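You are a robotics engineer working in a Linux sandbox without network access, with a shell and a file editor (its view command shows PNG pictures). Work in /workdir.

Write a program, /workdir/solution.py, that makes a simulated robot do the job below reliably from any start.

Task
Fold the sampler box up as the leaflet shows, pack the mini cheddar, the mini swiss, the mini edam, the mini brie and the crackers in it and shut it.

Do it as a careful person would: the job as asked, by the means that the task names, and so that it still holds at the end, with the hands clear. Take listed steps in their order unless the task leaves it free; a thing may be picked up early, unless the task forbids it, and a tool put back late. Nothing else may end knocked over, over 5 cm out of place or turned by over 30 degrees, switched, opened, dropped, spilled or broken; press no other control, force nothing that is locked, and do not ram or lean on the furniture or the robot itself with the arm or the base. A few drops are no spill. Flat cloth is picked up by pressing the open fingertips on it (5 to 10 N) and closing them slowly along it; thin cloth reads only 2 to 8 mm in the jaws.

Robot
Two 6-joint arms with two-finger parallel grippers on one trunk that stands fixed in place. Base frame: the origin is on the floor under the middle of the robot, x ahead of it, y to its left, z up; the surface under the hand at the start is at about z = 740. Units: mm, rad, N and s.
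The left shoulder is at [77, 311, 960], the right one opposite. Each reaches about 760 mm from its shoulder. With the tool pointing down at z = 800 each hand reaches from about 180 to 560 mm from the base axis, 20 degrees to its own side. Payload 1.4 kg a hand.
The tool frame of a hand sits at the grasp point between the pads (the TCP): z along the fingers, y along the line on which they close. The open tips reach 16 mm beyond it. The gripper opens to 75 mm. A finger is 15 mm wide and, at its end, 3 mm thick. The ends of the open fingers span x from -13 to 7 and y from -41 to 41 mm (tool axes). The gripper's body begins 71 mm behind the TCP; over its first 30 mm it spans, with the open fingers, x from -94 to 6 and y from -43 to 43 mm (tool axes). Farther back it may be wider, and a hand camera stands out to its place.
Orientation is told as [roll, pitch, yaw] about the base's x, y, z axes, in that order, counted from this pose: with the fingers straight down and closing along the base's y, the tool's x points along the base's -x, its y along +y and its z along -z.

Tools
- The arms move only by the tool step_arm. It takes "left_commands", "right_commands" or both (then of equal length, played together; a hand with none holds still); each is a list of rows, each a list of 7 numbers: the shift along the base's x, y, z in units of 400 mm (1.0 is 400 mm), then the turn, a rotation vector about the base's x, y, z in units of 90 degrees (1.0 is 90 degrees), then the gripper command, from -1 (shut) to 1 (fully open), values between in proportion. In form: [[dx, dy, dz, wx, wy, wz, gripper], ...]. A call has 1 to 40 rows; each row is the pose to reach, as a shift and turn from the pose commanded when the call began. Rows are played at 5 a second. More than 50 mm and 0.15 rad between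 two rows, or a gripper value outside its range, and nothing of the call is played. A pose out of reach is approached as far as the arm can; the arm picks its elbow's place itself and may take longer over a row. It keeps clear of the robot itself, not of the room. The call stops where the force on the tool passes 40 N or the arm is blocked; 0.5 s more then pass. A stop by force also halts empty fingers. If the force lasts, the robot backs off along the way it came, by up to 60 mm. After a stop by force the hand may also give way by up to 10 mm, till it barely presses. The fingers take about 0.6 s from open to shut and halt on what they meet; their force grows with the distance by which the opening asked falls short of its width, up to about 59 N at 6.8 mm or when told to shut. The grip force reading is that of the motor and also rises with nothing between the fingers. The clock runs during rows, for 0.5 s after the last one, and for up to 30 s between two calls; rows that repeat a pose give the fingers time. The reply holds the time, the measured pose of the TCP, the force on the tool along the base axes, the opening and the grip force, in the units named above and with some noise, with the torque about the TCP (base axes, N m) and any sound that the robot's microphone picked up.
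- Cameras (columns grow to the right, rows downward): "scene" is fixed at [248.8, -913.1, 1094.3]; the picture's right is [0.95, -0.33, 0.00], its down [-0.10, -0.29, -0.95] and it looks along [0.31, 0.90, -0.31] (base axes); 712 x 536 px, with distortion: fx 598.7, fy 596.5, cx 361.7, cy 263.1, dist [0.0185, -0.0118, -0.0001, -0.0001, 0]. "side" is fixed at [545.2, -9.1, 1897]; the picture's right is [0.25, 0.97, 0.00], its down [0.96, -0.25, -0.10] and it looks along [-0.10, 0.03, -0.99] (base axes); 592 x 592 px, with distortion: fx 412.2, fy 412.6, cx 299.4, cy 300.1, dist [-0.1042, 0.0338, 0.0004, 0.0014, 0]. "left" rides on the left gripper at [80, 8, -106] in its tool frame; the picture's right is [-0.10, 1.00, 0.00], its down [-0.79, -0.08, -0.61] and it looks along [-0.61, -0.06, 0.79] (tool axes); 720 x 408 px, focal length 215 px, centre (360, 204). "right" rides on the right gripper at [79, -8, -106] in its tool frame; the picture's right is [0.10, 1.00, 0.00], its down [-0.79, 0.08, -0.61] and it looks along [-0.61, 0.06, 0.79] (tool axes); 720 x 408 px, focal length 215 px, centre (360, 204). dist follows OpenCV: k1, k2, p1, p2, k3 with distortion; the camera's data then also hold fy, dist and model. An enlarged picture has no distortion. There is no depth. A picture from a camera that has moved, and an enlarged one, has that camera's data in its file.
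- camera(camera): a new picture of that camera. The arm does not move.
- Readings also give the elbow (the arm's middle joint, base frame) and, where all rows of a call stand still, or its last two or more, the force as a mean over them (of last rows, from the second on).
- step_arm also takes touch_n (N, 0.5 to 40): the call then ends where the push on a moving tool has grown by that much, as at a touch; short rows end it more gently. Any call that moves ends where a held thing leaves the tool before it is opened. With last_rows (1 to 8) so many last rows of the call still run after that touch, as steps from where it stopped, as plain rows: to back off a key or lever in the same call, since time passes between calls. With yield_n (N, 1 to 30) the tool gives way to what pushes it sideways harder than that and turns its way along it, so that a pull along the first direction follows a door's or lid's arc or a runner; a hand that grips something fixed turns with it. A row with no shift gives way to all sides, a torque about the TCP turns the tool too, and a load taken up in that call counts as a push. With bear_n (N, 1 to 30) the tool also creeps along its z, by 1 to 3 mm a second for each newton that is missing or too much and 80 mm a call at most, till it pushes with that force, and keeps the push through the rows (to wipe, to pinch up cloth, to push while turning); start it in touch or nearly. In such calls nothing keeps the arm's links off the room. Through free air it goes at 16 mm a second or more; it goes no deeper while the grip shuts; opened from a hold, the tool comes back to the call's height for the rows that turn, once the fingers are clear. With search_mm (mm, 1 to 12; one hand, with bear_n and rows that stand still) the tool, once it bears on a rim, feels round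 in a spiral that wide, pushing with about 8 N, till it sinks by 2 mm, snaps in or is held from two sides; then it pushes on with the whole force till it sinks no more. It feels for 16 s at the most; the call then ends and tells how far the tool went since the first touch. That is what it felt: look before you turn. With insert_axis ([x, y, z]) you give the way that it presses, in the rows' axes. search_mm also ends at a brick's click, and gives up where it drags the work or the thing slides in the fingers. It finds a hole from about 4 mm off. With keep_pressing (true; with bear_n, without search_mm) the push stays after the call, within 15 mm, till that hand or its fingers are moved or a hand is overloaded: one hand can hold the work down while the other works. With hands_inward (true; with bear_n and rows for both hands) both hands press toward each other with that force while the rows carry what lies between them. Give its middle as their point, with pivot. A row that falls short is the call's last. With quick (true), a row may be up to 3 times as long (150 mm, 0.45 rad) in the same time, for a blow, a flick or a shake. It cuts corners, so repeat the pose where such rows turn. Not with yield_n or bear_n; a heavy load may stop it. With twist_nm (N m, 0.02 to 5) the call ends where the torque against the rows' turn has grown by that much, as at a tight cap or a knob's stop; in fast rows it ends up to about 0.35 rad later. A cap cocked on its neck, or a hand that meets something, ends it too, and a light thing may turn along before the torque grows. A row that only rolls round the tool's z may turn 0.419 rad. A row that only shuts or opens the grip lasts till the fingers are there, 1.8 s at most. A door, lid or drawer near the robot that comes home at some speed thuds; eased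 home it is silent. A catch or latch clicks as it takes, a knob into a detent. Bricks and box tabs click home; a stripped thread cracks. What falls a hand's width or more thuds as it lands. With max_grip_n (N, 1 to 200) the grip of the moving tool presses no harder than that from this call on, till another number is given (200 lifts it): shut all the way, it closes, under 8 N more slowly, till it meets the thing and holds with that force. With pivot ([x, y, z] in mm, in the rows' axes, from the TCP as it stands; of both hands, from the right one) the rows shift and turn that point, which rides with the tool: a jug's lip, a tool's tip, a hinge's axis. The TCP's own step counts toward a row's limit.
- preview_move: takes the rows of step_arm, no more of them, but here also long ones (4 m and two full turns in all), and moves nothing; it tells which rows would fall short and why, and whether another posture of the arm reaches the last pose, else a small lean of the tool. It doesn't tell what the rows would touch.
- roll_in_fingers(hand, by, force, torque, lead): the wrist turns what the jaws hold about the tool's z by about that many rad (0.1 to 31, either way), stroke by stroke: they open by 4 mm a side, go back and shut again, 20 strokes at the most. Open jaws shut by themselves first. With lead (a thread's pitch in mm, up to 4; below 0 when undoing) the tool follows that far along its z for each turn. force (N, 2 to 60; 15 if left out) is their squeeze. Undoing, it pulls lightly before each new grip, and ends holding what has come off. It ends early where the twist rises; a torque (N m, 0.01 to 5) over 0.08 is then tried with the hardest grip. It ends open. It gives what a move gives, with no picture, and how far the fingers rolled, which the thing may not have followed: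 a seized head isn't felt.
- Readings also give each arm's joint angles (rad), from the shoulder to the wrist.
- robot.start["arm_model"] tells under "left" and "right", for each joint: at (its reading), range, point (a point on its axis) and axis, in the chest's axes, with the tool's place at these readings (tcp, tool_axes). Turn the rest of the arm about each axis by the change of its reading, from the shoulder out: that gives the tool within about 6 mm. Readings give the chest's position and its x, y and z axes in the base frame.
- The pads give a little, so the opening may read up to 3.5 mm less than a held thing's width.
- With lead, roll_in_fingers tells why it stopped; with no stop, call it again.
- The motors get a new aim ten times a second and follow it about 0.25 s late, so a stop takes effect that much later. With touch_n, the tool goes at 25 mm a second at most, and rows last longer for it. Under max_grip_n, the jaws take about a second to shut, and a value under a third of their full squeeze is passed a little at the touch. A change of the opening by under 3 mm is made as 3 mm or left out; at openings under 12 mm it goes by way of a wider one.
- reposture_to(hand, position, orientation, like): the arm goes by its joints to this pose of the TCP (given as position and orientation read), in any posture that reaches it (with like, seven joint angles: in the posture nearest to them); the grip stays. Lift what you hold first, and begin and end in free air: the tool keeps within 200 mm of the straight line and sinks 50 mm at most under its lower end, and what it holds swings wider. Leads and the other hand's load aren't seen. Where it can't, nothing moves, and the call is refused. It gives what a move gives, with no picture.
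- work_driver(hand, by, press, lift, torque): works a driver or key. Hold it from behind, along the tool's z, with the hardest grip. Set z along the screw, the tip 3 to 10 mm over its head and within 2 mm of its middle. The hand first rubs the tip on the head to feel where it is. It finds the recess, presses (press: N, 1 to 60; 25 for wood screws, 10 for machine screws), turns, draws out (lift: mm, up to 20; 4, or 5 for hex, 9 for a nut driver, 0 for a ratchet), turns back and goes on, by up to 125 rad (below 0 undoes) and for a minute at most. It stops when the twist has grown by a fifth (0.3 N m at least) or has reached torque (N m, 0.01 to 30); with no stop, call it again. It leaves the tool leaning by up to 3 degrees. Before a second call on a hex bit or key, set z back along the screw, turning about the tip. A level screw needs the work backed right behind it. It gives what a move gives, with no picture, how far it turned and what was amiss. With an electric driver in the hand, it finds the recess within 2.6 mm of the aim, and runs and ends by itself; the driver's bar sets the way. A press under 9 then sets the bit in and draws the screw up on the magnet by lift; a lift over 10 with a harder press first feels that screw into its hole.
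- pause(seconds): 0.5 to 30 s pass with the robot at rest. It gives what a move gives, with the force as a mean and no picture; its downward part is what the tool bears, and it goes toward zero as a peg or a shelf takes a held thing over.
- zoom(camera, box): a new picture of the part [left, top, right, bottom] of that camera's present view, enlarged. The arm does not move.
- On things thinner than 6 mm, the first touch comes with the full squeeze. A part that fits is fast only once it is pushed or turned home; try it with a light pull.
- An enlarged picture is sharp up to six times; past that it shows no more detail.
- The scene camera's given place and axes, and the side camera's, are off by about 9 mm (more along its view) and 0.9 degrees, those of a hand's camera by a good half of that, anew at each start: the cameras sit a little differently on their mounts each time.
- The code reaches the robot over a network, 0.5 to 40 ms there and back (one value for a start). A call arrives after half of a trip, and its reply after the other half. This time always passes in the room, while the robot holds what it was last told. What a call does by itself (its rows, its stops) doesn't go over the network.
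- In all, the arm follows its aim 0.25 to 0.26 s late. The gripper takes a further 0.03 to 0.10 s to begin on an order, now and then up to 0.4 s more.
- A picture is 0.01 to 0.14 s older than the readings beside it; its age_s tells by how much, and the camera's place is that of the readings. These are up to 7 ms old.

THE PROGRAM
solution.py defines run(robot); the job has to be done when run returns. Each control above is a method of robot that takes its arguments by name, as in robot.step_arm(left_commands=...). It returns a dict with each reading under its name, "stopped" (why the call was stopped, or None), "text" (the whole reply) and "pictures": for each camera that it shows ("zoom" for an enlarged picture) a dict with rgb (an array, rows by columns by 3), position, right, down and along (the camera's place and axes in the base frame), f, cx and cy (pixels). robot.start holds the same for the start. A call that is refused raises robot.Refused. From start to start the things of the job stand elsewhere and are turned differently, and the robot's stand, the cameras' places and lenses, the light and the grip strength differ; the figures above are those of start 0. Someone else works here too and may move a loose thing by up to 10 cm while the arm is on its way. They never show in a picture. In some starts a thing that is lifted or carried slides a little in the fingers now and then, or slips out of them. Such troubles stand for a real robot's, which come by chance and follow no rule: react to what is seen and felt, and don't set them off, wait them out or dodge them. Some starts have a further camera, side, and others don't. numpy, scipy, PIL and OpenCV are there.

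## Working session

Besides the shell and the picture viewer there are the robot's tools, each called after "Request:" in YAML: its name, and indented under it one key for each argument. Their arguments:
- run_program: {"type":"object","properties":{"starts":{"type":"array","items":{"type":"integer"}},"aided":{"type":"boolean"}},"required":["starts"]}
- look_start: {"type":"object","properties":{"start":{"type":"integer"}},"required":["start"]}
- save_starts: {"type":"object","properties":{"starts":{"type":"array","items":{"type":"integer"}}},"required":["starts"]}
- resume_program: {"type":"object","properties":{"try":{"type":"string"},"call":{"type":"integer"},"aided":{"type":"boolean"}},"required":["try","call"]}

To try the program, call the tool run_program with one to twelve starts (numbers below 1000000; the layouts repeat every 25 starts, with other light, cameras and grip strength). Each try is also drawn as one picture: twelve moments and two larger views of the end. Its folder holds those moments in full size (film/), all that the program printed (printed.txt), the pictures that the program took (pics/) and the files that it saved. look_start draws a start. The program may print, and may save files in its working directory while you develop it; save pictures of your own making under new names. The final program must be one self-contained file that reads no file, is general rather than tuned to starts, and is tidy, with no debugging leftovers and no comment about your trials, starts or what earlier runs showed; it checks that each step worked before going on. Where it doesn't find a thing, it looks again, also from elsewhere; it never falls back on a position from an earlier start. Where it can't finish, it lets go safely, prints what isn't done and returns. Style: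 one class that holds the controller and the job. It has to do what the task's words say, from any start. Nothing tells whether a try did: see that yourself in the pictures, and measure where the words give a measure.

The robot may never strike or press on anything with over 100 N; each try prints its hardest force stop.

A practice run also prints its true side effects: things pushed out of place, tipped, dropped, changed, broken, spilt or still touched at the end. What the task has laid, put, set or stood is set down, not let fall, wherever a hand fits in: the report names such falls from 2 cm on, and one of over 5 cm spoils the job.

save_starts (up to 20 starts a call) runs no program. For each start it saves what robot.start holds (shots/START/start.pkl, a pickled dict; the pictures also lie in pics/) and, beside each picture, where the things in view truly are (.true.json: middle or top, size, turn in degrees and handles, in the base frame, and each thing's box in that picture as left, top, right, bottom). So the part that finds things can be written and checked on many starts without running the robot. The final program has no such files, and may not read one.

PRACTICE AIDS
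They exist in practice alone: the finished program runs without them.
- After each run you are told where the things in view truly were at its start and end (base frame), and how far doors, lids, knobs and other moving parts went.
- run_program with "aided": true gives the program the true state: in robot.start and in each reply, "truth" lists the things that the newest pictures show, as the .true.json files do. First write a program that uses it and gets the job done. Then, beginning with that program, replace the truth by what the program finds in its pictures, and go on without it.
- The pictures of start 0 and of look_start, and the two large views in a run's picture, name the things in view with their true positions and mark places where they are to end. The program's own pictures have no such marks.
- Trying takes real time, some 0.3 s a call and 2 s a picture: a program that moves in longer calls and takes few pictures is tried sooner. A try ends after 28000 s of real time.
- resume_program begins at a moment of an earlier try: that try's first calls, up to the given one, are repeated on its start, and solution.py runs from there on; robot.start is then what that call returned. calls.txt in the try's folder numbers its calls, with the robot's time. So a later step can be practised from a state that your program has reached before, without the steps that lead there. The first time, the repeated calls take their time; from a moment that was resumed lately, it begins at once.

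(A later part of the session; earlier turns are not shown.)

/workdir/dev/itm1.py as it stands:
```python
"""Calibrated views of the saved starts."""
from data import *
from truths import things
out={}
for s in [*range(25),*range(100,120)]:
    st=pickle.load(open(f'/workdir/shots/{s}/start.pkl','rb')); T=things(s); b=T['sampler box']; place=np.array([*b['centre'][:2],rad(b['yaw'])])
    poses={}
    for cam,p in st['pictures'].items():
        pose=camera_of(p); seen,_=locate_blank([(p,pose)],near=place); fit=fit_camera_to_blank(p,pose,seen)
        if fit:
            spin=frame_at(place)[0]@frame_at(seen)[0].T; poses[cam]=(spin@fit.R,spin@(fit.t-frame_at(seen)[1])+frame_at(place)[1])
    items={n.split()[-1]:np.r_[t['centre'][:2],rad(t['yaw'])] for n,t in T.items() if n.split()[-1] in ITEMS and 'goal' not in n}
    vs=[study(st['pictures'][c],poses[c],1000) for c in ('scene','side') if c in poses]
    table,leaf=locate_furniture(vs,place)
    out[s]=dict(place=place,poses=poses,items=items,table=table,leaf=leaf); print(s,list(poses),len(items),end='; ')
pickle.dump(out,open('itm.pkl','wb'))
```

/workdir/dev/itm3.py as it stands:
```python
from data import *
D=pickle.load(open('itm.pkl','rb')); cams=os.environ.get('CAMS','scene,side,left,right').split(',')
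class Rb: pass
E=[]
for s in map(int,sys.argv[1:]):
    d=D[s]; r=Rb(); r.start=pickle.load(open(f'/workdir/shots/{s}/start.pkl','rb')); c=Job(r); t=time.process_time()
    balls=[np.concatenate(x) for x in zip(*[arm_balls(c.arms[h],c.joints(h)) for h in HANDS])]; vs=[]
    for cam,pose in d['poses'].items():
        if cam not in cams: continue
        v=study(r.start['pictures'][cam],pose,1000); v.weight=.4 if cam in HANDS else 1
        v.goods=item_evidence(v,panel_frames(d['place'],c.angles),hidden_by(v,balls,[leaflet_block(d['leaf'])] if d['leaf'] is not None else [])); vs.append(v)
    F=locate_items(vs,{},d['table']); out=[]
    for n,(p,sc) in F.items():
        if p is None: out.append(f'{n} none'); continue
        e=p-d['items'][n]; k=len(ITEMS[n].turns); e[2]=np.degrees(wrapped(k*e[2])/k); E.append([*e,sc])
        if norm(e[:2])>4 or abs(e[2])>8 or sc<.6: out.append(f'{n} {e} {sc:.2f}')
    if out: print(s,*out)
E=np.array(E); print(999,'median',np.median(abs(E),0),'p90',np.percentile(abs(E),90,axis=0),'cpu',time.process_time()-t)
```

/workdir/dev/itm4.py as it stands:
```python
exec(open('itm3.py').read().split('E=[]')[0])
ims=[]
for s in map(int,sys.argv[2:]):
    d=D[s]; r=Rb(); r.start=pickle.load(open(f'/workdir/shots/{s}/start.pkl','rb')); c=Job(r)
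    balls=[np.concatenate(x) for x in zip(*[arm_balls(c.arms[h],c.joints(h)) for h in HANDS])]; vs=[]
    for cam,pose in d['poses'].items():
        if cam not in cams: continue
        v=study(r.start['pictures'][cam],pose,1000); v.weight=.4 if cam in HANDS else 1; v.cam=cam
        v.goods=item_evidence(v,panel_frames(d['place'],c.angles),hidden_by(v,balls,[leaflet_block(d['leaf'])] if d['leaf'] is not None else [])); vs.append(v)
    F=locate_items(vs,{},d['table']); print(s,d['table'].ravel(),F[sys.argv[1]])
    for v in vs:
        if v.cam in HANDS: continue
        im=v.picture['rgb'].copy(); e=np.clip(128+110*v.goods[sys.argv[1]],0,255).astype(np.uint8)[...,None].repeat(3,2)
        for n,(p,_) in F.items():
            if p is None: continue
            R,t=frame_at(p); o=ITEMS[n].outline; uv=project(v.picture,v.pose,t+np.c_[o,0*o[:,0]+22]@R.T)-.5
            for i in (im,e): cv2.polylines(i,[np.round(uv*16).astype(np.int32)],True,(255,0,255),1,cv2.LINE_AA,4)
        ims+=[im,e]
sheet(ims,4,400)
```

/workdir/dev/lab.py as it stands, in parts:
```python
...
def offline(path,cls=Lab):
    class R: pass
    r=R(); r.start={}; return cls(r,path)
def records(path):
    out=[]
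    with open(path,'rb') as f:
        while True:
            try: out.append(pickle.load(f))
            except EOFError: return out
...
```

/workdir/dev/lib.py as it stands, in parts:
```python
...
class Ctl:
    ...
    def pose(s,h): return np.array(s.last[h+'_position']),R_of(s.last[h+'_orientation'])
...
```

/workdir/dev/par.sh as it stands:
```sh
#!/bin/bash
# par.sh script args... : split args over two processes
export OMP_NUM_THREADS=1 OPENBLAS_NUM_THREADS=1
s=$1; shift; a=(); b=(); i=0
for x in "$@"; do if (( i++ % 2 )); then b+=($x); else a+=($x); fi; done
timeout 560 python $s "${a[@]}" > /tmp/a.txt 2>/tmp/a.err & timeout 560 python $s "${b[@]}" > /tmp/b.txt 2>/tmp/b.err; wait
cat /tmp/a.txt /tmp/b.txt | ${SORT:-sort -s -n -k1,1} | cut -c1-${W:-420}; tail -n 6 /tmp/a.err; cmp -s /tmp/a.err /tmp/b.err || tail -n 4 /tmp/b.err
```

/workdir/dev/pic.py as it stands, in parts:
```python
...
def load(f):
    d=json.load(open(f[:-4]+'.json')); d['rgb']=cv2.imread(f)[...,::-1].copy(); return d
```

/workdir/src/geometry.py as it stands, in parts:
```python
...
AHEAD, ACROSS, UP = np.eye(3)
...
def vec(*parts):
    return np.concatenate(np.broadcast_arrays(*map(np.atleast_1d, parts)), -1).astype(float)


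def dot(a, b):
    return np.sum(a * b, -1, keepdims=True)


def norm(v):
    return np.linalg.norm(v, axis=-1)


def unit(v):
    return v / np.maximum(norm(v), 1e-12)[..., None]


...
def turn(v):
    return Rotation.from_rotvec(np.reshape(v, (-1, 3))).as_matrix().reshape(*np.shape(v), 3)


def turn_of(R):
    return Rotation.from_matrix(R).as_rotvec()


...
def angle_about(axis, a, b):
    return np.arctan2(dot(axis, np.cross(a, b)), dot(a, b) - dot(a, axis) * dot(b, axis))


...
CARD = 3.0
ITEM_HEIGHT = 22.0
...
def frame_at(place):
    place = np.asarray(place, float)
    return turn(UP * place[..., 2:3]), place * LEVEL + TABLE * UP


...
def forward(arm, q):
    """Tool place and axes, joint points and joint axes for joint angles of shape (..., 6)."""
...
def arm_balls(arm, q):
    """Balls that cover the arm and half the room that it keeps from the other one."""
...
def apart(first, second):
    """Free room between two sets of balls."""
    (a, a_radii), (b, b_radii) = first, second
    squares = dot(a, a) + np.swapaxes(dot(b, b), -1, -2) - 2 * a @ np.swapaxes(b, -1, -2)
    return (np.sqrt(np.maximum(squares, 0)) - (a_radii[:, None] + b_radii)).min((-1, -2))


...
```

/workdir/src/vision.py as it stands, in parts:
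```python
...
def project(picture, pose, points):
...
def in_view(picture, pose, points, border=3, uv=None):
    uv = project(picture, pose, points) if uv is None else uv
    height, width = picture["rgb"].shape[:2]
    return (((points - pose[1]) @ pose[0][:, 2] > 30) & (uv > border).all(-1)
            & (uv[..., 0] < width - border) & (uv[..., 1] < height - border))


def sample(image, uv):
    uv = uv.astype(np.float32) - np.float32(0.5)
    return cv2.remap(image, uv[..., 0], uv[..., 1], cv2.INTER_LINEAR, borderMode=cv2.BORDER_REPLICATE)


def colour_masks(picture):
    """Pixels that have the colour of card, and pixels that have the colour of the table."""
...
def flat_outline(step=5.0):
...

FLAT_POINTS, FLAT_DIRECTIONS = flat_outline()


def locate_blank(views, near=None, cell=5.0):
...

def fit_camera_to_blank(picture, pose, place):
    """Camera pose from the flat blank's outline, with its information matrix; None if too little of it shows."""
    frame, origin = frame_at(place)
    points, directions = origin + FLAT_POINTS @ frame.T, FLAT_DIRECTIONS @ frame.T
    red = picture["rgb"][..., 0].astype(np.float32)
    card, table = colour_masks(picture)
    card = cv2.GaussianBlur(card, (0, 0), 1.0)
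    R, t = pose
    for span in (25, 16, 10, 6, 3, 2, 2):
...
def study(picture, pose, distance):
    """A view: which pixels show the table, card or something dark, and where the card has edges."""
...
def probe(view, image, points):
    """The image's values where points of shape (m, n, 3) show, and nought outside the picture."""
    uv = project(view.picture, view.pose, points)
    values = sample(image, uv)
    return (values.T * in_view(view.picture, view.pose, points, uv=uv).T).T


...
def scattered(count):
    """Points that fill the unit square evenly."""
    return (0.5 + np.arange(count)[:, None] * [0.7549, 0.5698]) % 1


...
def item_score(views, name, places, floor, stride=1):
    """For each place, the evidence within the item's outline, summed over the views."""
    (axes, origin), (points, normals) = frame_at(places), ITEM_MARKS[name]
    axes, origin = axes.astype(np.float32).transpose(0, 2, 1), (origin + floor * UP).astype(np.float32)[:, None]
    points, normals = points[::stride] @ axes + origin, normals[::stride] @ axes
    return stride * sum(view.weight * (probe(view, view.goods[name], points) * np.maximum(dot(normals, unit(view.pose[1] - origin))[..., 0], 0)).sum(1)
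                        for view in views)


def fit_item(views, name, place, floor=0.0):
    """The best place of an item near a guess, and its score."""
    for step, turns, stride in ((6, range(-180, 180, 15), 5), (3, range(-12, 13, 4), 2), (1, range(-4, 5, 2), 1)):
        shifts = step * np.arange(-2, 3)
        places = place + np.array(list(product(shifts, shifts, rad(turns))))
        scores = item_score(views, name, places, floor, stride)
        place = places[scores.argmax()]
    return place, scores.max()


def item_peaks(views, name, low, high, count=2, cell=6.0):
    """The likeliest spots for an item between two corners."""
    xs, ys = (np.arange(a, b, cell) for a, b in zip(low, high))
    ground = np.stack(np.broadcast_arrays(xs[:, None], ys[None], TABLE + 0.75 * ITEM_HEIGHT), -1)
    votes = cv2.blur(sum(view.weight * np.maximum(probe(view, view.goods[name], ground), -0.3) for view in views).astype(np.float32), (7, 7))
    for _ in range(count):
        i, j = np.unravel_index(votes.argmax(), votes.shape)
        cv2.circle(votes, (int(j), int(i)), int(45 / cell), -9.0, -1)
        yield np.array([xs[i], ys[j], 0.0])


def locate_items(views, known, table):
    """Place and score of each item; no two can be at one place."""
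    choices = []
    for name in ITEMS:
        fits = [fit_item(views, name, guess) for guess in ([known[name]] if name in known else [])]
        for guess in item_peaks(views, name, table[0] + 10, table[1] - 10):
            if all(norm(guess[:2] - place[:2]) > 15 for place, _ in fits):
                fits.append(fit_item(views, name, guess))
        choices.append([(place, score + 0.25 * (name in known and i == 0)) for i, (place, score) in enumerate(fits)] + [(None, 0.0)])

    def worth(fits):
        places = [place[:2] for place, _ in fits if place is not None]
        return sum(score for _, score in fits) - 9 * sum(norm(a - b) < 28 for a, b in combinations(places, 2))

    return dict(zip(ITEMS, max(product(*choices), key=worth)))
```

View /workdir/dev/m.png

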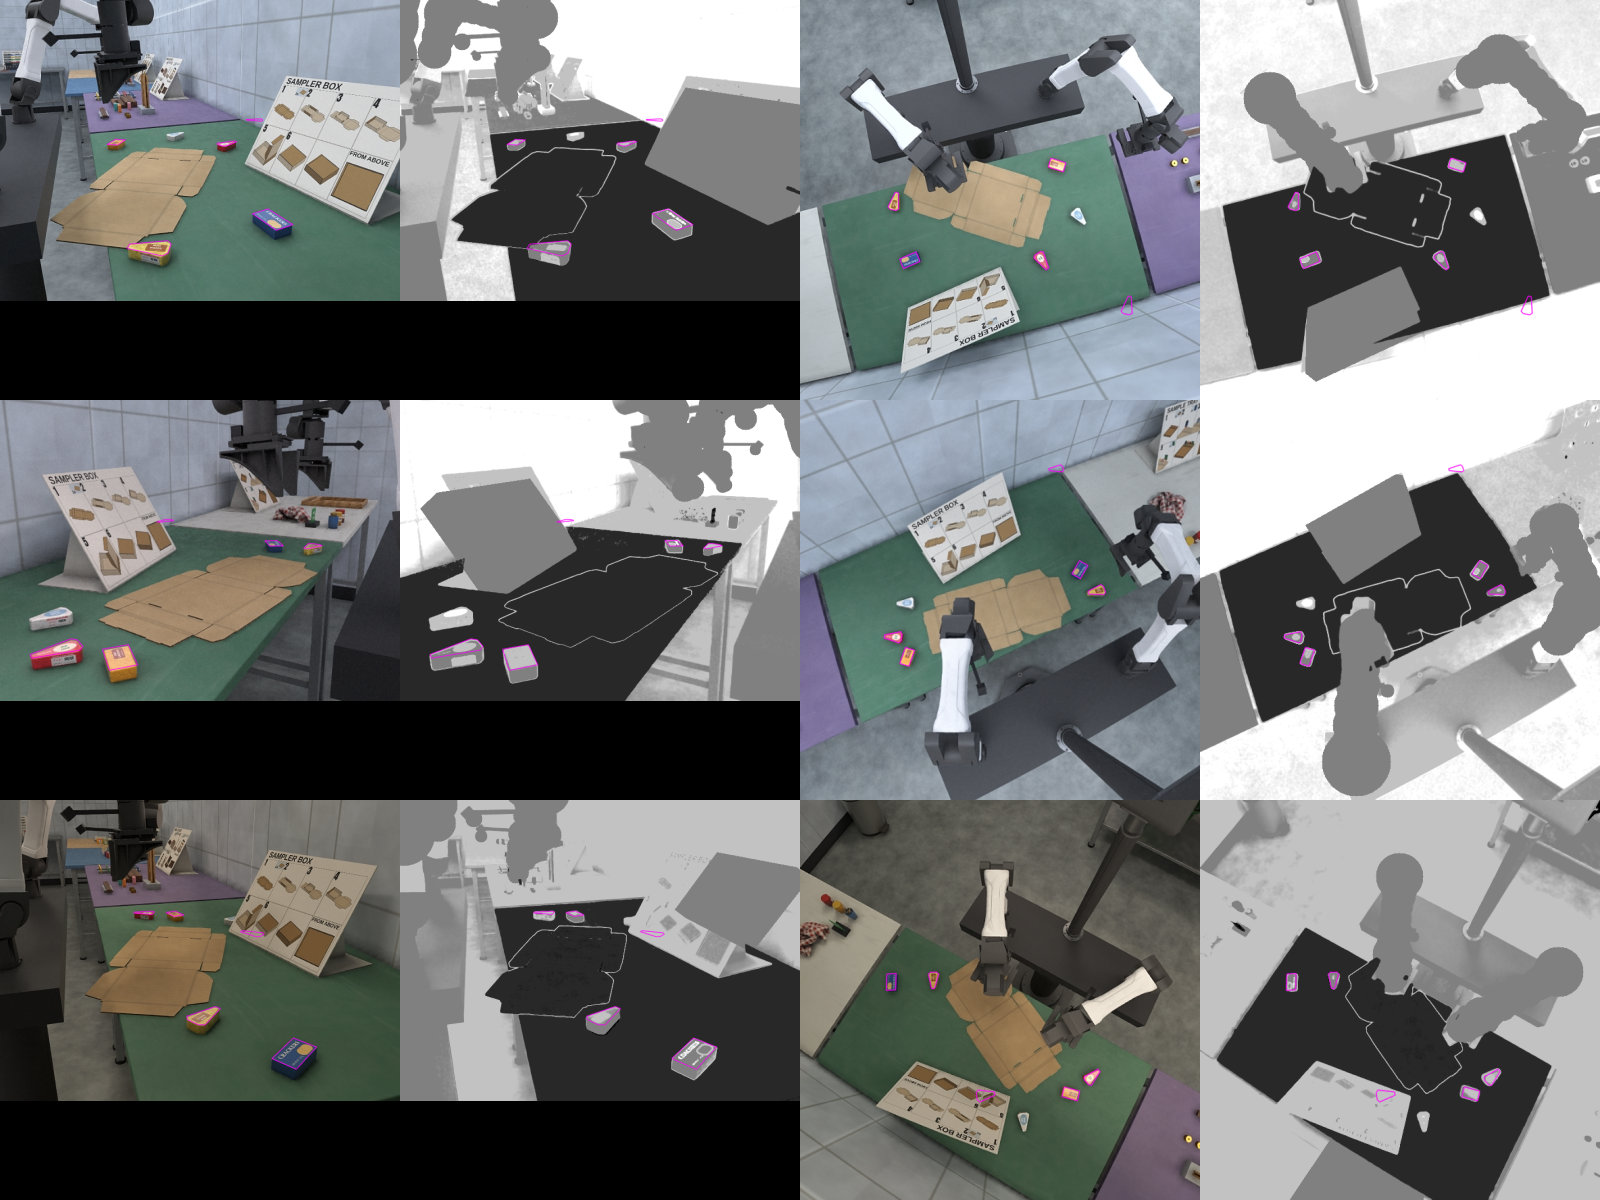

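```bash
cd /workdir; python - <<'E'
p='/workdir/src/vision.py'; s=open(p).read()
s=s.replace('''def fit_camera_to_blank(picture, pose, place):''','''def colour_gains(picture, pose, place):
    """Factors for red, green and blue that give the flat blank its usual colour."""
    axes, origin = frame_at(place)
    points = origin + vec(scattered(400) * [160, 420] - [80, 90], CARD) @ axes.T
    uv = project(picture, pose, points[None])
    shown = (sample(colour_masks(picture)[0], uv) > 0.5) & in_view(picture, pose, points[None])
    return CARD_COLOUR / np.median(sample(picture["rgb"], uv)[shown], 0) if shown.sum() > 30 else 1.0


def fit_camera_to_blank(picture, pose, place):''')
s=s.replace('''FLAT_POINTS, FLAT_DIRECTIONS = flat_outline()
''','''FLAT_POINTS, FLAT_DIRECTIONS = flat_outline()
CARD_COLOUR = vec(170, 143, 106)
''')
s=s.replace('''    return stride * sum(view.weight * (probe(view, view.goods[name], points) * np.maximum(dot(normals, unit(view.pose[1] - origin))[..., 0], 0)).sum(1)
                        for view in views)
''','''    return stride * sum(view.weight * (probe(view, view.goods[name], points) * np.maximum(dot(normals, unit(view.pose[1] - origin))[..., 0], 0)).sum(1)
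                        for view in views)


def clutter(views, name, place):
    """How much of the same evidence there is round about a place."""
    ring = frame_at(place)[1] + turn(np.linspace(0, 2 * np.pi, 40)[:, None] * UP)[None] @ vec(70, 0, ITEM_HEIGHT / 2)
    return sum(view.weight * np.maximum(probe(view, view.goods[name], ring), 0).mean() for view in views)
''')
s=s.replace('''    return place, scores.max()
''','''    return place, scores.max() - 2 * clutter(views, name, place)
''')
s=s.replace('''    votes = cv2.blur(sum(view.weight * np.maximum(probe(view, view.goods[name], ground), -0.3) for view in views).astype(np.float32), (7, 7))
''','''    votes = sum(view.weight * np.maximum(probe(view, view.goods[name], ground), -0.3) for view in views).astype(np.float32)
    votes = cv2.blur(votes, (7, 7)) - 1.5 * cv2.blur(np.maximum(votes, 0), (25, 25))
''')
s=s.replace("table[0] + 10, table[1] - 10","table[0] + 15, table[1] - 15")
open(p,'w').write(s)
E
cd dev; python - <<'E'
s=open('itm1.py').read()
s=s.replace("    vs=[study(st['pictures'][c],poses[c],1000)","    gains={c:colour_gains(st['pictures'][c],poses[c],place) for c in poses}; G.extend(CARD_COLOUR/g for g in gains.values())\n    vs=[study({**st['pictures'][c],'rgb':st['pictures'][c]['rgb']*gains[c]},poses[c],1000)").replace("out={}","out={}; G=[]; old=pickle.load(open('itm.pkl','rb'))").replace("leaf=leaf); print(s,list(poses),len(items),end='; ')","leaf=leaf,gains=gains)\n    if leaf is None or old[s]['leaf'] is None or np.abs(leaf-old[s]['leaf']).max()>6 or np.abs(table-old[s]['table']).max()>8: print(s,leaf,old[s]['leaf'],table.ravel(),old[s]['table'].ravel())")
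s+="print(np.percentile(G,[0,10,50,90,100],axis=0))\n"
open('itm1.py','w').write(s)
for f in ('itm3.py','itm4.py'):
    s=open(f).read().replace("study(r.start['pictures'][cam],pose,1000)","study({**r.start['pictures'][cam],'rgb':np.clip(r.start['pictures'][cam]['rgb']*d['gains'][cam],0,255).astype(np.uint8)},pose,1000)"); open(f,'w').write(s)
E
python itm1.py; ./par.sh itm3.py $(seq 0 24) $(seq 100 119)
```

```text
Traceback (most recent call last):
  File "/workdir/dev/itm3.py", line 10, in <module>
    v=study({**r.start['pictures'][cam],'rgb':np.clip(r.start['pictures'][cam]['rgb']*d['gains'][cam],0,255).astype(np.uint8)},pose,1000); v.weight=.4 if cam in HANDS else 1
                                                                                      ~^^^^^^^^^
KeyError: 'gains'Traceback (most recent call last):
  File "/workdir/dev/itm1.py", line 13, in <module>
    gains={c:colour_gains(st['pictures'][c],poses[c],place) for c in poses}; G.extend(CARD_COLOUR/g for g in gains.values())
             ~~~~~~~~~~~~^^^^^^^^^^^^^^^^^^^^^^^^^^^^^^^^^^
  File "/workdir/src/vision.py", line 86, in colour_gains
    points = origin + vec(scattered(400) * [160, 420] - [80, 90], CARD) @ axes.T
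                      ~~~~~~~~~~~~~~~~~~~~~~~~~~~~~~~~~~~~~~~~~~~~~~~~~~^~~~~~~~
ValueError: matmul: Input operand 1 has a mismatch in its core dimension 0, with gufunc signature (n?,k),(k,m?)->(n?,m?) (size 3 is different from 4)
```

```bash
cd /workdir; sed -i 's/points = origin + vec(scattered(400) \* \[160, 420\] - \[80, 90\], CARD) @ axes.T/points = origin + CARD * UP + (scattered(400) * [160, 420] - [80, 90]) @ axes.T[:2]/' src/vision.py; cd dev; python itm1.py; ./par.sh itm3.py $(seq 0 24) $(seq 100 119)
```

```text
19 [688.  -76.   -0.1] [692.  -68.   -0.1] [ 254. -696.  976.  584.] [ 254. -696.  980.  584.]
113 [712.  -92.    0.2] [976. 136.   0.] [ 254. -692.  980.  588.] [ 258. -688.  980.  588.]
118 [680.  128.   -0.1] [676.  120.   -0.1] [ 258. -592.  980.  684.] [ 258. -592.  980.  684.]
[[132.  103.   69. ]
 [146.  123.7  89. ]
 [168.  143.5 106.8]
 [190.3 163.  125. ]
 [239.  206.  162. ]]
4 crackers [-3.  3. -1.] 2.14
6 crackers [-3. -3.  1.] 2.52 swiss [-5.  0.  2.] 2.22
8 swiss [-5. -2.  1.] 2.71 brie [ 4. -3. -2.] 1.30
12 brie [ 5. -1.  1.] 1.56
13 crackers [6. 2. 0.] 2.57 swiss [4. 1. 0.] 2.72
16 cheddar none
18 crackers [5. 3. 2.] 1.31 swiss [ 4. -1.  2.] 2.30
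101 cheddar none
103 swiss [-4.  1. 13.] 1.26
106 brie [ 4. -2.  0.] 1.69
108 crackers [-4.  1. -1.] 2.05 edam [ 4. -2.  1.] 1.57 swiss [-5. -1.  1.] 2.44 brie [ 4. -2. -1.] 1.73
113 crackers [ 6.  2. -1.] 2.90
116 swiss [4. 1. 3.] 1.45
117 edam [-3.  3.  3.] 1.42
118 crackers [4. 1. 2.] 2.53 swiss [ 5. -1.  0.] 3.02
999 median [2.  1.  1.  1.9] p90 [3.  2.  3.  2.5] cpu 0.5612108630000012
999 median [2.  1.  1.  1.9] p90 [3.1 2.  3.  2.5] cpu 0.5858983920000007
```

```bash
cd /workdir/dev; cat > el.py <<'E'
from lab import *
rows=[]
for d in sorted(glob.glob('/workdir/runs/090*')):
    M=records(d+'/moves.pkl'); c=offline(sorted(glob.glob(d+'/state*.pkl'),key=os.path.getmtime)[-1])
    for i,(a,b) in enumerate(zip(M,M[1:])):
        for h in HANDS:
            cmd,q=b[h]['cmd'],a[h]['q']
            if np.abs(cmd-a[h]['cmd']).max()<1e-4: continue
            e=forward(c.nominal[h],q)[0]-forward(c.nominal[h],cmd)[0]
            rows.append([int(d.split('start')[1]),a['n'],*np.degrees([cmd[2],q[2],(cmd-a[h]['cmd'])[2]]),norm(a[h]['push'][:3]),norm(e),e[2]])
R=np.array(rows); arm=c.nominal['left']
print(np.degrees(arm.range).T); up,fo=arm.points[2]-arm.points[1],arm.points[3]-arm.points[2]; print('straight at',np.degrees(arm.at[2]-angle_about(arm.axes[1],up,fo)), norm(up),norm(fo))
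for lo in range(10,90,5):
    m=(R[:,2]>=lo)&(R[:,2]<lo+5)&(R[:,5]<1)
    if m.any(): print(lo,m.sum(),'lag',np.percentile((R[:,3]-R[:,2])[m],[0,10,50,90,100]),'err',np.percentile(R[m,6],[50,90]))
print(R[(R[:,2]<50)&(R[:,5]<1)][:70])
E
python el.py
```

```text
[[-148.  -88.    2.  -88.    2. -118.]
 [ 173.  118.  175.   88.  178.  118.]]
straight at [13.8] 264.03458106846534 252.23722960736782
30 4 lag [-4.5 -3.   1.   6.7  9. ] err [ 7.9 15.8]
35 6 lag [-0.   0.7  5.2 13.8 14.7] err [10.6 23.6]
40 43 lag [-3.4 -0.5  5.2 11.6 15. ] err [16.9 50. ]
45 70 lag [-4.5 -0.7  1.4 10.4 11.1] err [13.3 39.4]
50 121 lag [-4.1 -1.   0.3  4.1 12.2] err [14.1 22.8]
55 138 lag [-3.8 -1.  -0.1  2.4  9.2] err [13.9 21.5]
60 76 lag [-3.4 -2.4  0.7  5.2  9. ] err [13.5 26.4]
65 72 lag [-3.  -0.9  1.1  5.   7.7] err [12.1 23.1]
70 77 lag [-2.8 -1.2  1.3  4.2  5.2] err [10.7 25.7]
75 108 lag [-2.5 -0.7  1.   3.3  7.2] err [12.5 21. ]
80 125 lag [-1.8 -0.8  0.7  2.   5.2] err [12.2 20.5]
85 144 lag [-2.1 -0.9  0.3  1.7  6.5] err [10.9 19.7]
[[   0.   111.    49.9   51.4  -61.8    0.     9.1    7.1]
 [   0.   170.    49.2   50.7   -7.8    0.    19.6  -18.9]
 [   0.   461.    34.    35.6  -77.8    0.     9.3    7.9]
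 [   0.   467.    34.2   29.7  -79.4    0.     6.5    5.7]
 [   0.   469.    41.8   38.5    7.6    0.    24.4  -19.6]
 [   0.   471.    46.2   42.3    4.4    0.    14.1  -10.7]
 [   0.   473.    46.3   41.8    0.1    0.     5.9    4.9]
 [   0.   475.    46.3   42.2   -0.     0.    23.2  -19.3]
 [   0.   477.    46.5   42.3    0.2    0.    22.9  -19.7]
 [   0.   479.    46.5   42.     0.     0.    21.9  -19.9]
 [   0.   530.    45.2   44.5   -4.1    0.     3.4   -2. ]
 [   0.   532.    33.7   34.2  -11.4    0.    18.6  -18.6]
 [   1.   499.    46.5   49.2  -64.6    0.     7.5    7.3]
 [  11.    26.    48.3   50.6  -86.9    0.     4.8    3.4]
 [  11.    49.    46.9   47.5  -92.2    0.     8.9    8.8]
 [  11.   145.    45.8   48.1  -66.2    0.     6.8    6.2]
 [  11.   210.    45.1   46.1   -8.3    0.    20.9  -20.5]
 [  11.   255.    49.4   49.8  -62.6    0.     6.7    6.3]
 [  11.   303.    39.4   52.4  -69.6    0.     9.9   -0.4]
 [  11.   305.    47.6   57.3    8.1    0.    11.     9.4]
 [  11.   307.    44.6   56.2   -3.     0.    30.    30. ]
 [  11.   309.    44.6   54.8    0.     0.    30.9   29.8]
 [  11.   311.    44.6   54.3    0.     0.    31.7   31.6]
 [  11.   313.    44.6   54.6    0.     0.    32.6   32.1]
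 [  11.   315.    44.6   54.6   -0.     0.    33.6   32.3]
 [  11.   321.    46.7   57.3   -7.4    0.    26.7  -24. ]
 [  11.   337.    48.9   50.8  -63.1    0.     8.5    6.8]
 [  11.   389.    42.    55.4  -66.5    0.    14.4   -1.9]
 [  11.   393.    47.4   56.2   -2.9    0.    26.1   25.6]
 [  11.   395.    47.4   56.2    0.     0.    31.3   27.2]
 [  11.   397.    47.4   56.5   -0.     0.    35.5   27.6]
 [  11.   399.    47.4   57.1   -0.     0.    44.5   28.1]
 [  11.   401.    47.4   57.4   -0.     0.    50.    27.8]
 [  11.   407.    49.2   59.    -7.7    0.    26.6  -24.1]
 [  11.   461.    44.2   46.5  -67.6    0.     6.2    5.9]
 [  11.   633.    49.3   49.8  -62.3    0.     5.4    4.7]
 [  11.  1227.    46.6   57.1  -61.8    0.    11.2    0.1]
 [  11.  1327.    40.4   46.4  -71.4    0.     8.7   -0.1]
 [  11.  1386.    49.9   51.3   -2.4    0.     5.9   -5.6]
 [  11.  1388.    36.9   42.6  -13.     0.    28.1  -25.7]
 [  11.  1525.    44.3   44.9  -64.5    0.     9.     5.6]
 [  11.  1533.    48.9   51.1   -3.5    0.    12.5   -1.6]
 [  11.  1535.    48.7   50.4   -0.2    0.     8.4    0.3]
 [  11.  1539.    48.2   49.7   -3.5    0.     7.9    2.7]
 [  11.  1575.    45.    48.2  -65.8    0.     9.    -3.1]
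 [  16.    26.    48.4   49.1  -73.5    0.     3.8    3. ]
 [  16.   253.    49.9   50.2  -62.3    0.     7.6    6.6]
 [  16.   309.    48.5   49.6  -63.6    0.     7.8    6.8]
 [  16.   365.    46.3   46.   -65.7    0.     8.     7.6]
 [  24.    49.    47.    48.6  -34.5    0.     6.9    6.4]
 [  24.    67.    47.3   48.8  -62.3    0.     7.2    5.1]
 [  24.   117.    48.9   50.6  -63.1    0.     8.1    4.1]
 [  24.   274.    44.4   46.7  -67.1    0.     9.4    7.1]
 [  24.   278.    47.9   47.6    3.4    0.    15.2   14.9]
 [  24.   280.    48.4   47.7    0.5    0.    14.6  -13.6]
 [  24.   282.    48.9   47.9    0.5    0.    15.8  -15.7]
 [  24.   284.    49.3   49.2    0.4    0.    19.   -17.4]
 [  24.   286.    46.9   48.3   -2.5    0.     6.3    4.9]
 [  24.   288.    49.9   49.1    3.1    0.    17.6   16.4]
 [  24.   292.    44.1   45.3   -6.3    0.    21.9  -21.3]
 [  24.   294.    36.5   36.5   -7.6    0.     6.7    6.1]
 [  24.   296.    42.8   41.4    6.3    0.    12.1    8.7]
 [  24.   298.    42.9   42.3    0.1    0.    17.7  -16.5]
 [  24.   300.    41.    41.8   -1.9    0.    20.7  -19. ]
 [  24.   302.    40.7   41.7   -0.4    0.    19.8  -18.7]
 [  24.   304.    40.4   42.    -0.2    0.    10.5    9.8]
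 [  24.   306.    43.    42.9    2.5    0.    16.9   16.3]
 [  24.   308.    43.2   42.5    0.2    0.    15.9   14.7]
 [  24.   310.    36.1   37.4   -7.1    0.    19.   -18.5]
 [  24.   342.    43.3   42.7  -11.2    0.    21.5  -21.2]]
```

```bash
cd /workdir/dev; cat > el2.py <<'E'
from lab import *
d=glob.glob('/workdir/runs/'+sys.argv[1]+'*')[0]; d=sorted(glob.glob('/workdir/runs/'+sys.argv[1]+'*'),key=len)[0]; h=sys.argv[2]
M=records(d+'/moves.pkl'); c=offline(sorted(glob.glob(d+'/state*.pkl'),key=os.path.getmtime)[-1])
for a,b in zip(M,M[1:]):
    if not int(sys.argv[3])<=a['n']<=int(sys.argv[4]): continue
    cmd,q=b[h]['cmd'],a[h]['q']
    if np.abs(cmd-a[h]['cmd']).max()<1e-4: continue
    (p,R),(p0,R0)=forward(c.nominal[h],q)[:2],forward(c.nominal[h],cmd)[:2]
    print(a['n'],'t %.1f'%a['t'],'cmd',np.degrees(cmd),'lag',np.degrees(cmd-q),'dp',p0-p,'dR',np.degrees(turn_of(R0@R.T)),'F',a[h]['F'])
E
grep -n "^@2[5-9].\|^@3..\|SETB" ../runs/090_start11/log.txt | head -8 | cut -c1-200; python el2.py 090_start11 right 240 345
```

```text
5:   SETBACK 85 Setback('stopped in row 5 (right hand): the arm was blocked (hand on something outside); the commanded pose is ['attempt', 'attempt', 'lift', 'follow', 'play'] [85 STOP row 5 (right ha
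15:@290 t=239 fold the side- 2.4 r1.6 alo=80,fli=-1,ske=0,lea=5,pit=30 | l1.4 spo=[55__0],hea=144,pit=-15
16:   SETBACK 315 Setback('the hand is held off its way') ['attempt', 'fold', 'begin', 'approach', 'approach'] [settle 26]
18:@330 t=273 lift the side- 2.0 l3.3 alo=-40,fli=1,pit=15
20:@374 t=310 fold the side- 2.0 r2.7 alo=80,fli=-1,ske=0,lea=5,pit=30 | l1.5 spo=[55__0],hea=144,pit=-15
21:   SETBACK 401 Setback('the hand is held off its way') ['attempt', 'fold', 'begin', 'approach', 'approach'] [settle 34]
34:   SETBACK 696 Setback('the arm has no room for its move') ['attempt', 'fold_ear', 'begin', 'follow', 'play'] [696 left hand would fall short: row 9 (row 9: the arm would meet the robot's body; sho
41:   SETBACK 855 Setback('the hand is held off its way') ['advance', 'attempt', 'attempt', 'fold_ear', 'follow'] [settle 13]
303 t 250.6 cmd [ 22.8  66.4  39.4  69.   59.8 -64.3] lag [  0.3   6.5 -13.    8.1   1.   -1.1] dp [9.2 3.7 0.4] dR [-1.4  0.6  1.2] F [-4.2 -2.   0.4]
305 t 251.8 cmd [ 22.6  68.9  47.6  62.7  60.  -64.6] lag [ 0.3  5.9 -9.8  6.2  1.1 -0.8] dp [ 5.4  1.8 -9.4] dR [-1.8  1.4  1. ] F [-2.8 -2.1  3.1]
307 t 253.1 cmd [ 22.8  73.6  44.6  63.1  60.6 -64.7] lag [  0.4   9.3 -11.6   6.4   1.5  -0.9] dp [  1.8  -0.2 -30. ] dR [-2.8  2.7  1.2] F [-5.9 -2.2  9. ]
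309 t 254.4 cmd [ 23.1  73.6  44.6  65.5  60.9 -64.3] lag [  0.5   8.6 -10.2   7.4   1.8  -0.4] dp [ -7.4  -4.1 -29.8] dR [-3.9  4.5  0.9] F [-5.4 -1.9  8.8]
311 t 255.7 cmd [ 23.2  73.6  44.6  62.8  61.3 -63.5] lag [ 0.6  8.4 -9.7  4.5  2.1  0.2] dp [  1.7  -0.3 -31.6] dR [-3.2  2.1  0.4] F [-3.2 -2.4  9.8]
313 t 257.1 cmd [ 23.   73.6  44.6  62.   61.6 -63.9] lag [  0.4   8.6 -10.    4.    2.4  -0.3] dp [  5.9  -1.2 -32.1] dR [-3.1  1.3  0.6] F [-2.8 -2.1 10.6]
315 t 258.4 cmd [ 22.9  73.6  44.6  61.3  61.9 -64.5] lag [  0.5   8.5 -10.    3.4   2.7  -0.9] dp [  9.   -0.3 -32.3] dR [-3.   0.2  1.2] F [-6.4 -1.7 11.9]
319 t 259.3 cmd [ 22.2  66.2  54.1  56.8  59.5 -63.8] lag [ 0.1  4.5 -7.4  4.9  0.7 -0.2] dp [ 5.5  0.5 -6.9] dR [-1.4  1.4  0.2] F [0.9 0.4 7.6]
321 t 261.5 cmd [ 20.   57.9  46.7  71.1  58.5 -66.1] lag [  0.4   2.7 -10.6   7.6   0.   -0.6] dp [ 9.4  7.  24. ] dR [ 0.2 -0.6  0.9] F [-0.1  0.5 -0.1]
324 t 265.8 cmd [-35.  -15.7 111.8  71.   60.5 -44.5] lag [ 1.9  1.4 -2.1  2.   0.9  2.7] dp [1.2 6.7 3.6] dR [ 1.4  2.4 -0.6] F [ 1.9 -0.2  0.9]
```

```bash
cd /workdir/dev; cat > el3.py <<'E'
from lab import *
for d in sorted(glob.glob('/workdir/runs/090*')):
    M=records(d+'/moves.pkl'); c=offline(sorted(glob.glob(d+'/state*.pkl'),key=os.path.getmtime)[-1])
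    for i,(a,b) in enumerate(zip(M,M[1:])):
        for h in HANDS:
            cmd,q=b[h]['cmd'],a[h]['q']; o=OTHER[h]
            if np.abs(cmd-a[h]['cmd']).max()<.4: continue
            lag=np.degrees(cmd-q)
            if np.degrees(cmd[2])>50 and np.abs(lag).max()<5: continue
            p,R,P,A=forward(c.nominal[h],cmd); J=np.vstack([np.cross(A,p-P).T/1000,.3*A.T])
            print(d.split('start')[1],a['n'],h[0],'cmd',np.degrees(cmd).round(),'lag',lag,'reach %.0f'%norm(p-P[0]),'sv %.3f'%np.linalg.svd(J)[1][-1],'apart %.0f'%apart(arm_balls(c.nominal[h],cmd),arm_balls(c.nominal[o],b[o]['cmd'])),'dt %.1f'%(a['t']-M[i-1]['t']))
E
python el3.py | head -70
```

```text
0 97 r cmd [ 38.  74.  61.  56.  63. -17.] lag [-0.5  8.9  3.6 -2.4  9.1 -3.6] reach 470 sv 0.061 apart 356 dt 2.4
0 111 r cmd [24. 62. 50. 76. 92. 44.] lag [-0.   1.5 -1.5 -0.4  0.9  0.6] reach 453 sv 0.050 apart 417 dt 7.0
0 317 l cmd [ 26.  51.  98.  26.  83. -60.] lag [0.7 5.9 4.6 3.5 0.7 1.1] reach 454 sv 0.097 apart 403 dt 2.4
0 427 l cmd [ 12.  62.  50.  71.  90. 107.] lag [ -0.1   6.  -11.6   7.4   0.3   0.4] reach 516 sv 0.049 apart 135 dt 4.8
0 461 r cmd [ 57.  69.  34.  68.  86. -19.] lag [ 0.   1.7 -1.5 -0.6  0.9  0.5] reach 526 sv 0.028 apart 139 dt 7.1
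0 467 l cmd [  8.  71.  34.  83.  58. -77.] lag [ 0.3 -1.8  4.5 -4.3  0.6  0.7] reach 495 sv 0.028 apart 80 dt 4.2
0 541 l cmd [ 59.  46.  78.  44. 117.  65.] lag [ 0.   3.7 -6.6  4.7  2.5  1.5] reach 491 sv 0.077 apart 164 dt 6.4
0 557 l cmd [ 59.  46.  77.  44. 117.  65.] lag [ 0.2  3.8 -7.1  5.   2.7  1.4] reach 493 sv 0.076 apart 162 dt 6.7
0 573 l cmd [ 59.  46.  77.  44. 117.  64.] lag [-0.   3.9 -6.7  4.9  2.5  1.4] reach 493 sv 0.076 apart 162 dt 6.2
0 589 l cmd [ 59.  46.  77.  44. 117.  64.] lag [ 0.   3.7 -7.2  5.2  2.5  1.5] reach 493 sv 0.076 apart 162 dt 6.2
1 81 l cmd [ 15.  48. 104.  44.  92.  98.] lag [-0.5  6.3  2.5 -2.   3.9  0.7] reach 381 sv 0.104 apart 438 dt 2.4
1 89 l cmd [14. 65. 77. 60. 91. 98.] lag [ -0.3   6.3   1.2 -12.    3.6   2.3] reach 439 sv 0.080 apart 463 dt 2.6
1 133 l cmd [14. 64. 83. 56. 81. 99.] lag [ -0.4   6.4   1.3 -11.3   7.6   3.4] reach 431 sv 0.085 apart 462 dt 2.6
1 401 l cmd [ 27.  50.  99.  18.  83. -64.] lag [0.1 5.6 3.3 3.8 0.3 0.7] reach 485 sv 0.097 apart 400 dt 3.2
1 409 l cmd [ 30.  43. 121.  -1.  88. -63.] lag [ 0.   4.8  3.7 11.2 -1.1  1.7] reach 441 sv 0.109 apart 385 dt 4.3
1 413 l cmd [ 22.  72.  63.  44.  75. -69.] lag [-0.2  9.4  3.9 -2.4 -0.1 -1.6] reach 538 sv 0.063 apart 433 dt 1.6
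1 417 l cmd [ 30.  43. 121.  -1.  88. -63.] lag [ 0.2  4.8  3.8 12.6 -1.6  1.8] reach 441 sv 0.109 apart 385 dt 3.4
1 421 l cmd [ 22.  72.  63.  44.  75. -69.] lag [-0.1  9.7  3.3 -1.8  0.2 -1.6] reach 538 sv 0.063 apart 433 dt 1.6
1 425 l cmd [ 30.  43. 121.  -1.  88. -63.] lag [ 0.5  4.9  4.8 13.  -1.8  1.9] reach 441 sv 0.109 apart 385 dt 2.6
1 461 l cmd [ 26.  50.  99.  19.  83. -64.] lag [-0.1  5.8  3.1  2.4  0.7  0.2] reach 484 sv 0.097 apart 402 dt 4.8
1 469 l cmd [ 30.  43. 121.  -1.  88. -63.] lag [ 0.2  5.3  4.5 13.2 -1.4  1.8] reach 439 sv 0.109 apart 387 dt 2.6
1 473 l cmd [ 22.  73.  62.  45.  75. -69.] lag [ 0.1  9.4  3.8 -2.4  1.2 -1.9] reach 538 sv 0.062 apart 435 dt 1.6
1 477 l cmd [ 30.  43. 121.  -1.  88. -63.] lag [ 0.1  5.1  3.4 12.2 -0.8  1.9] reach 439 sv 0.109 apart 387 dt 4.4
1 481 l cmd [ 22.  73.  62.  45.  75. -69.] lag [-0.1  9.3  4.2 -2.4  0.2 -1.6] reach 538 sv 0.062 apart 435 dt 1.6
1 485 l cmd [ 30.  43. 121.  -1.  88. -63.] lag [ 0.4  5.1  4.6 13.5 -1.5  2. ] reach 439 sv 0.109 apart 387 dt 2.7
1 499 l cmd [ 23.  62.  46.  62.  75. -69.] lag [ 0.   2.2 -2.8  1.8  0.6 -0.7] reach 540 sv 0.044 apart 427 dt 5.5
1 521 l cmd [ 26.  52.  97.  20.  82. -65.] lag [0.1 5.9 3.8 3.6 0.5 0.7] reach 489 sv 0.095 apart 405 dt 2.9
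1 529 l cmd [ 29.  44. 120.  -0.  87. -65.] lag [ 0.2  5.7  4.1 12.7 -1.1  1.9] reach 444 sv 0.109 apart 389 dt 3.0
1 533 l cmd [ 22.  75.  58.  47.  75. -70.] lag [-0.1 10.   3.2 -2.3  0.7 -1.7] reach 544 sv 0.058 apart 437 dt 1.5
1 537 l cmd [ 29.  44. 120.  -0.  87. -65.] lag [ 0.4  5.5  4.6 13.1 -1.   1.9] reach 444 sv 0.109 apart 389 dt 2.5
1 573 l cmd [ 20.  51.  99.  24. 100. 107.] lag [-0.   5.4  3.3  2.7  5.5 -0.7] reach 490 sv 0.096 apart 426 dt 4.7
1 581 l cmd [ 23.  43. 122.   4. 103. 105.] lag [ 0.1  4.8  4.3 13.8  2.7 -2.7] reach 441 sv 0.107 apart 411 dt 3.2
1 585 l cmd [ 17.  74.  62.  51.  96. 106.] lag [-0.2  9.7  2.9 -1.3  5.4 -0.1] reach 542 sv 0.062 apart 460 dt 1.5
1 589 l cmd [ 23.  43. 122.   4. 103. 105.] lag [ 0.3  4.9  4.2 13.9  2.9 -2.8] reach 441 sv 0.107 apart 411 dt 3.0
1 593 l cmd [ 17.  74.  62.  51.  96. 106.] lag [-0.   9.3  3.5 -2.   5.7 -0. ] reach 542 sv 0.062 apart 460 dt 1.6
1 597 l cmd [ 23.  43. 122.   4. 103. 105.] lag [ 0.4  5.   4.6 14.   2.6 -2.9] reach 441 sv 0.107 apart 411 dt 2.7
11 26 l cmd [31. 58. 48. 74. 60. 44.] lag [ 0.   2.  -2.2  1.4 -1.1  0.7] reach 476 sv 0.046 apart 332 dt 3.4
11 49 r cmd [ 45.  55.  47.  76. 114.  48.] lag [ 0.1  1.5 -0.6  0.2  0.9  0.7] reach 472 sv 0.045 apart 267 dt 3.2
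11 131 l cmd [ 43.  73.  62.  54.  60. -35.] lag [-0.6  7.8  2.9 -6.4  7.7 -2.7] reach 486 sv 0.060 apart 306 dt 3.1
11 145 l cmd [29. 63. 46. 69. 90. 32.] lag [-0.1  1.9 -2.3  1.2  0.7  0.7] reach 488 sv 0.044 apart 399 dt 7.2
11 255 l cmd [ 23.  61.  49.  64.  75. -70.] lag [-0.   1.  -0.4  0.1  0.5 -0.7] reach 522 sv 0.048 apart 424 dt 5.0
11 275 l cmd [ 26.  51.  97.  23.  83. -66.] lag [0.3 5.8 2.9 5.5 1.1 1.3] reach 477 sv 0.096 apart 403 dt 2.5
11 283 l cmd [ 30.  43. 120.   3.  88. -66.] lag [ 0.1  5.   4.6 13.6 -1.9  1.5] reach 435 sv 0.109 apart 387 dt 2.8
11 303 r cmd [ 23.  66.  39.  69.  60. -64.] lag [  0.3   6.5 -13.    8.1   1.   -1.1] reach 528 sv 0.034 apart 96 dt 4.9
11 337 l cmd [ 27.  61.  49.  62.  76. -64.] lag [-0.2  1.8 -1.9  0.5  0.4 -1. ] reach 526 sv 0.047 apart 400 dt 5.2
11 359 l cmd [ 31.  53.  94.  23.  85. -60.] lag [0.3 5.9 3.7 4.6 0.9 1. ] reach 485 sv 0.093 apart 383 dt 2.5
11 367 l cmd [ 36.  46. 115.   5.  91. -60.] lag [ 0.8  5.5  4.9 12.  -1.3  1.3] reach 447 sv 0.107 apart 365 dt 2.8
11 389 r cmd [ 24.  65.  42.  66.  59. -65.] lag [  0.5   6.7 -13.4   7.8   0.2  -0.6] reach 532 sv 0.037 apart 93 dt 5.0
11 423 r cmd [ 57.  32.  96.  49.  95. -34.] lag [ 0.   3.7 -6.   3.2  0.5  0.8] reach 377 sv 0.099 apart 234 dt 5.9
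11 461 l cmd [ 23.  63.  44.  67.  75. -71.] lag [ 0.3  1.9 -2.4  1.1  0.9 -0.5] reach 528 sv 0.041 apart 428 dt 5.0
11 483 l cmd [ 26.  53.  94.  24.  82. -67.] lag [0.1 5.7 3.  5.6 0.4 0.9] reach 487 sv 0.093 apart 405 dt 3.2
11 491 l cmd [ 29.  45. 117.   4.  87. -67.] lag [ 0.6  4.7  5.5 12.8 -1.3  1.6] reach 445 sv 0.108 apart 388 dt 2.3
11 529 l cmd [ 21.  51.  99.  28. 101. 107.] lag [ 0.2  5.8  3.6  5.8  4.9 -0.8] reach 472 sv 0.097 apart 426 dt 3.0
11 537 l cmd [ 24.  43. 122.   9. 104. 105.] lag [ 0.4  5.5  5.2 13.9  1.9 -3.2] reach 427 sv 0.107 apart 410 dt 2.3
11 551 r cmd [ 34.  29. 107.  21.  69. -39.] lag [ 0.3  3.  -5.4  3.4  0.4  0.4] reach 432 sv 0.100 apart 361 dt 4.8
11 627 r cmd [57. 47. 78. 25. 91.  4.] lag [-0.8  3.6 -6.8  3.8 -1.1  0.1] reach 540 sv 0.079 apart 178 dt 6.7
11 633 l cmd [ 4. 64. 49. 74. 74. 95.] lag [ 0.4  0.7 -0.5  0.5  0.5  1. ] reach 500 sv 0.048 apart 145 dt 4.7
11 877 r cmd [ 35.  57.  60.  42.  69. -37.] lag [ 0.4  4.6 -9.2  5.5  0.4  0.4] reach 555 sv 0.059 apart 331 dt 6.2
11 1137 l cmd [ 20.  38. 129.   6. 118.   3.] lag [ 0.6  6.   2.7  7.7 -9.3  1.6] reach 354 sv 0.103 apart 417 dt 2.4
11 1213 l cmd [ 21.  38. 128.   6. 118.   2.] lag [ 0.9  5.9  2.6  8.6 -9.1  1.5] reach 356 sv 0.103 apart 416 dt 2.5
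11 1227 r cmd [ 38.  63.  47.  57.  63. -61.] lag [ -0.    5.2 -10.4   6.6   1.   -1.5] reach 554 sv 0.043 apart 303 dt 5.8
11 1327 r cmd [37. 66. 40. 76. 89. 80.] lag [-0.2  3.1 -6.   2.7 -0.8  0.7] reach 506 sv 0.037 apart 283 dt 5.6
11 1397 r cmd [45. 38. 94. 20. 97. 15.] lag [-0.8  2.6 -5.4  2.7 -1.2 -0.1] reach 493 sv 0.093 apart 294 dt 5.2
11 1525 r cmd [ 10.  66.  44.  73.  74. 101.] lag [ 0.5  1.  -0.6 -1.2 -0.2  1.9] reach 525 sv 0.041 apart 477 dt 6.1
11 1547 r cmd [ 12.  57.  93.  29.  87. 101.] lag [ 0.7  5.1  4.5  3.4  9.6 -0.6] reach 493 sv 0.092 apart 462 dt 2.4
11 1555 r cmd [ 13.  49. 115.   8.  88.  98.] lag [ 0.5  4.9  5.2 13.7  5.  -3.9] reach 454 sv 0.107 apart 447 dt 3.0
11 1575 r cmd [  9.  64.  45.  80.  89. 102.] lag [ 0.4  1.2 -3.2  1.2 -0.2  1.2] reach 495 sv 0.043 apart 135 dt 4.7
11 1695 r cmd [ 25.  58.  88.  57.  74. -70.] lag [ -0.7   4.7   0.9 -14.8  -1.4  -3.3] reach 383 sv 0.091 apart 411 dt 2.6
11 1795 r cmd [ 20.  55.  92.  43. 115.  28.] lag [ 1.3  6.2 -0.8 -9.1 -5.   4.8] reach 402 sv 0.090 apart 427 dt 2.3
16 26 l cmd [30. 58. 48. 74. 60. 44.] lag [-0.2  1.1 -0.7  0.2 -1.1  0.9] reach 476 sv 0.046 apart 339 dt 3.2Traceback (most recent call last):
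  File "/workdir/dev/el3.py", line 11, in <module>
    print(d.split('start')[1],a['n'],h[0],'cmd',np.degrees(cmd).round(),'lag',lag,'reach %.0f'%norm(p-P[0]),'sv %.3f'%np.linalg.svd(J)[1][-1],'apart %.0f'%apart(arm_balls(c.nominal[h],cmd),arm_balls(c.nominal[o],b[o]['cmd'])),'dt %.1f'%(a['t']-M[i-1]['t']))
    ~~~~~^^^^^^^^^^^^^^^^^^^^^^^^^^^^^^^^^^^^^^^^^^^^^^^^^^^^^^^^^^^^^^^^^^^^^^^^^^^^^^^^^^^^^^^^^^^^^^^^^^^^^^^^^^^^^^^^^^^^^^^^^^^^^^^^^^^^^^^^^^^^^^^^^^^^^^^^^^^^^^^^^^^^^^^^^^^^^^^^^^^^^^^^^^^^^^^^^^^^^^^^^^^^^^^^^^^^^^^^^^^^^^^^^^^^^^^^^^^^^^^^^^^^^^^^
BrokenPipeError: [Errno 32] Broken pipe
```

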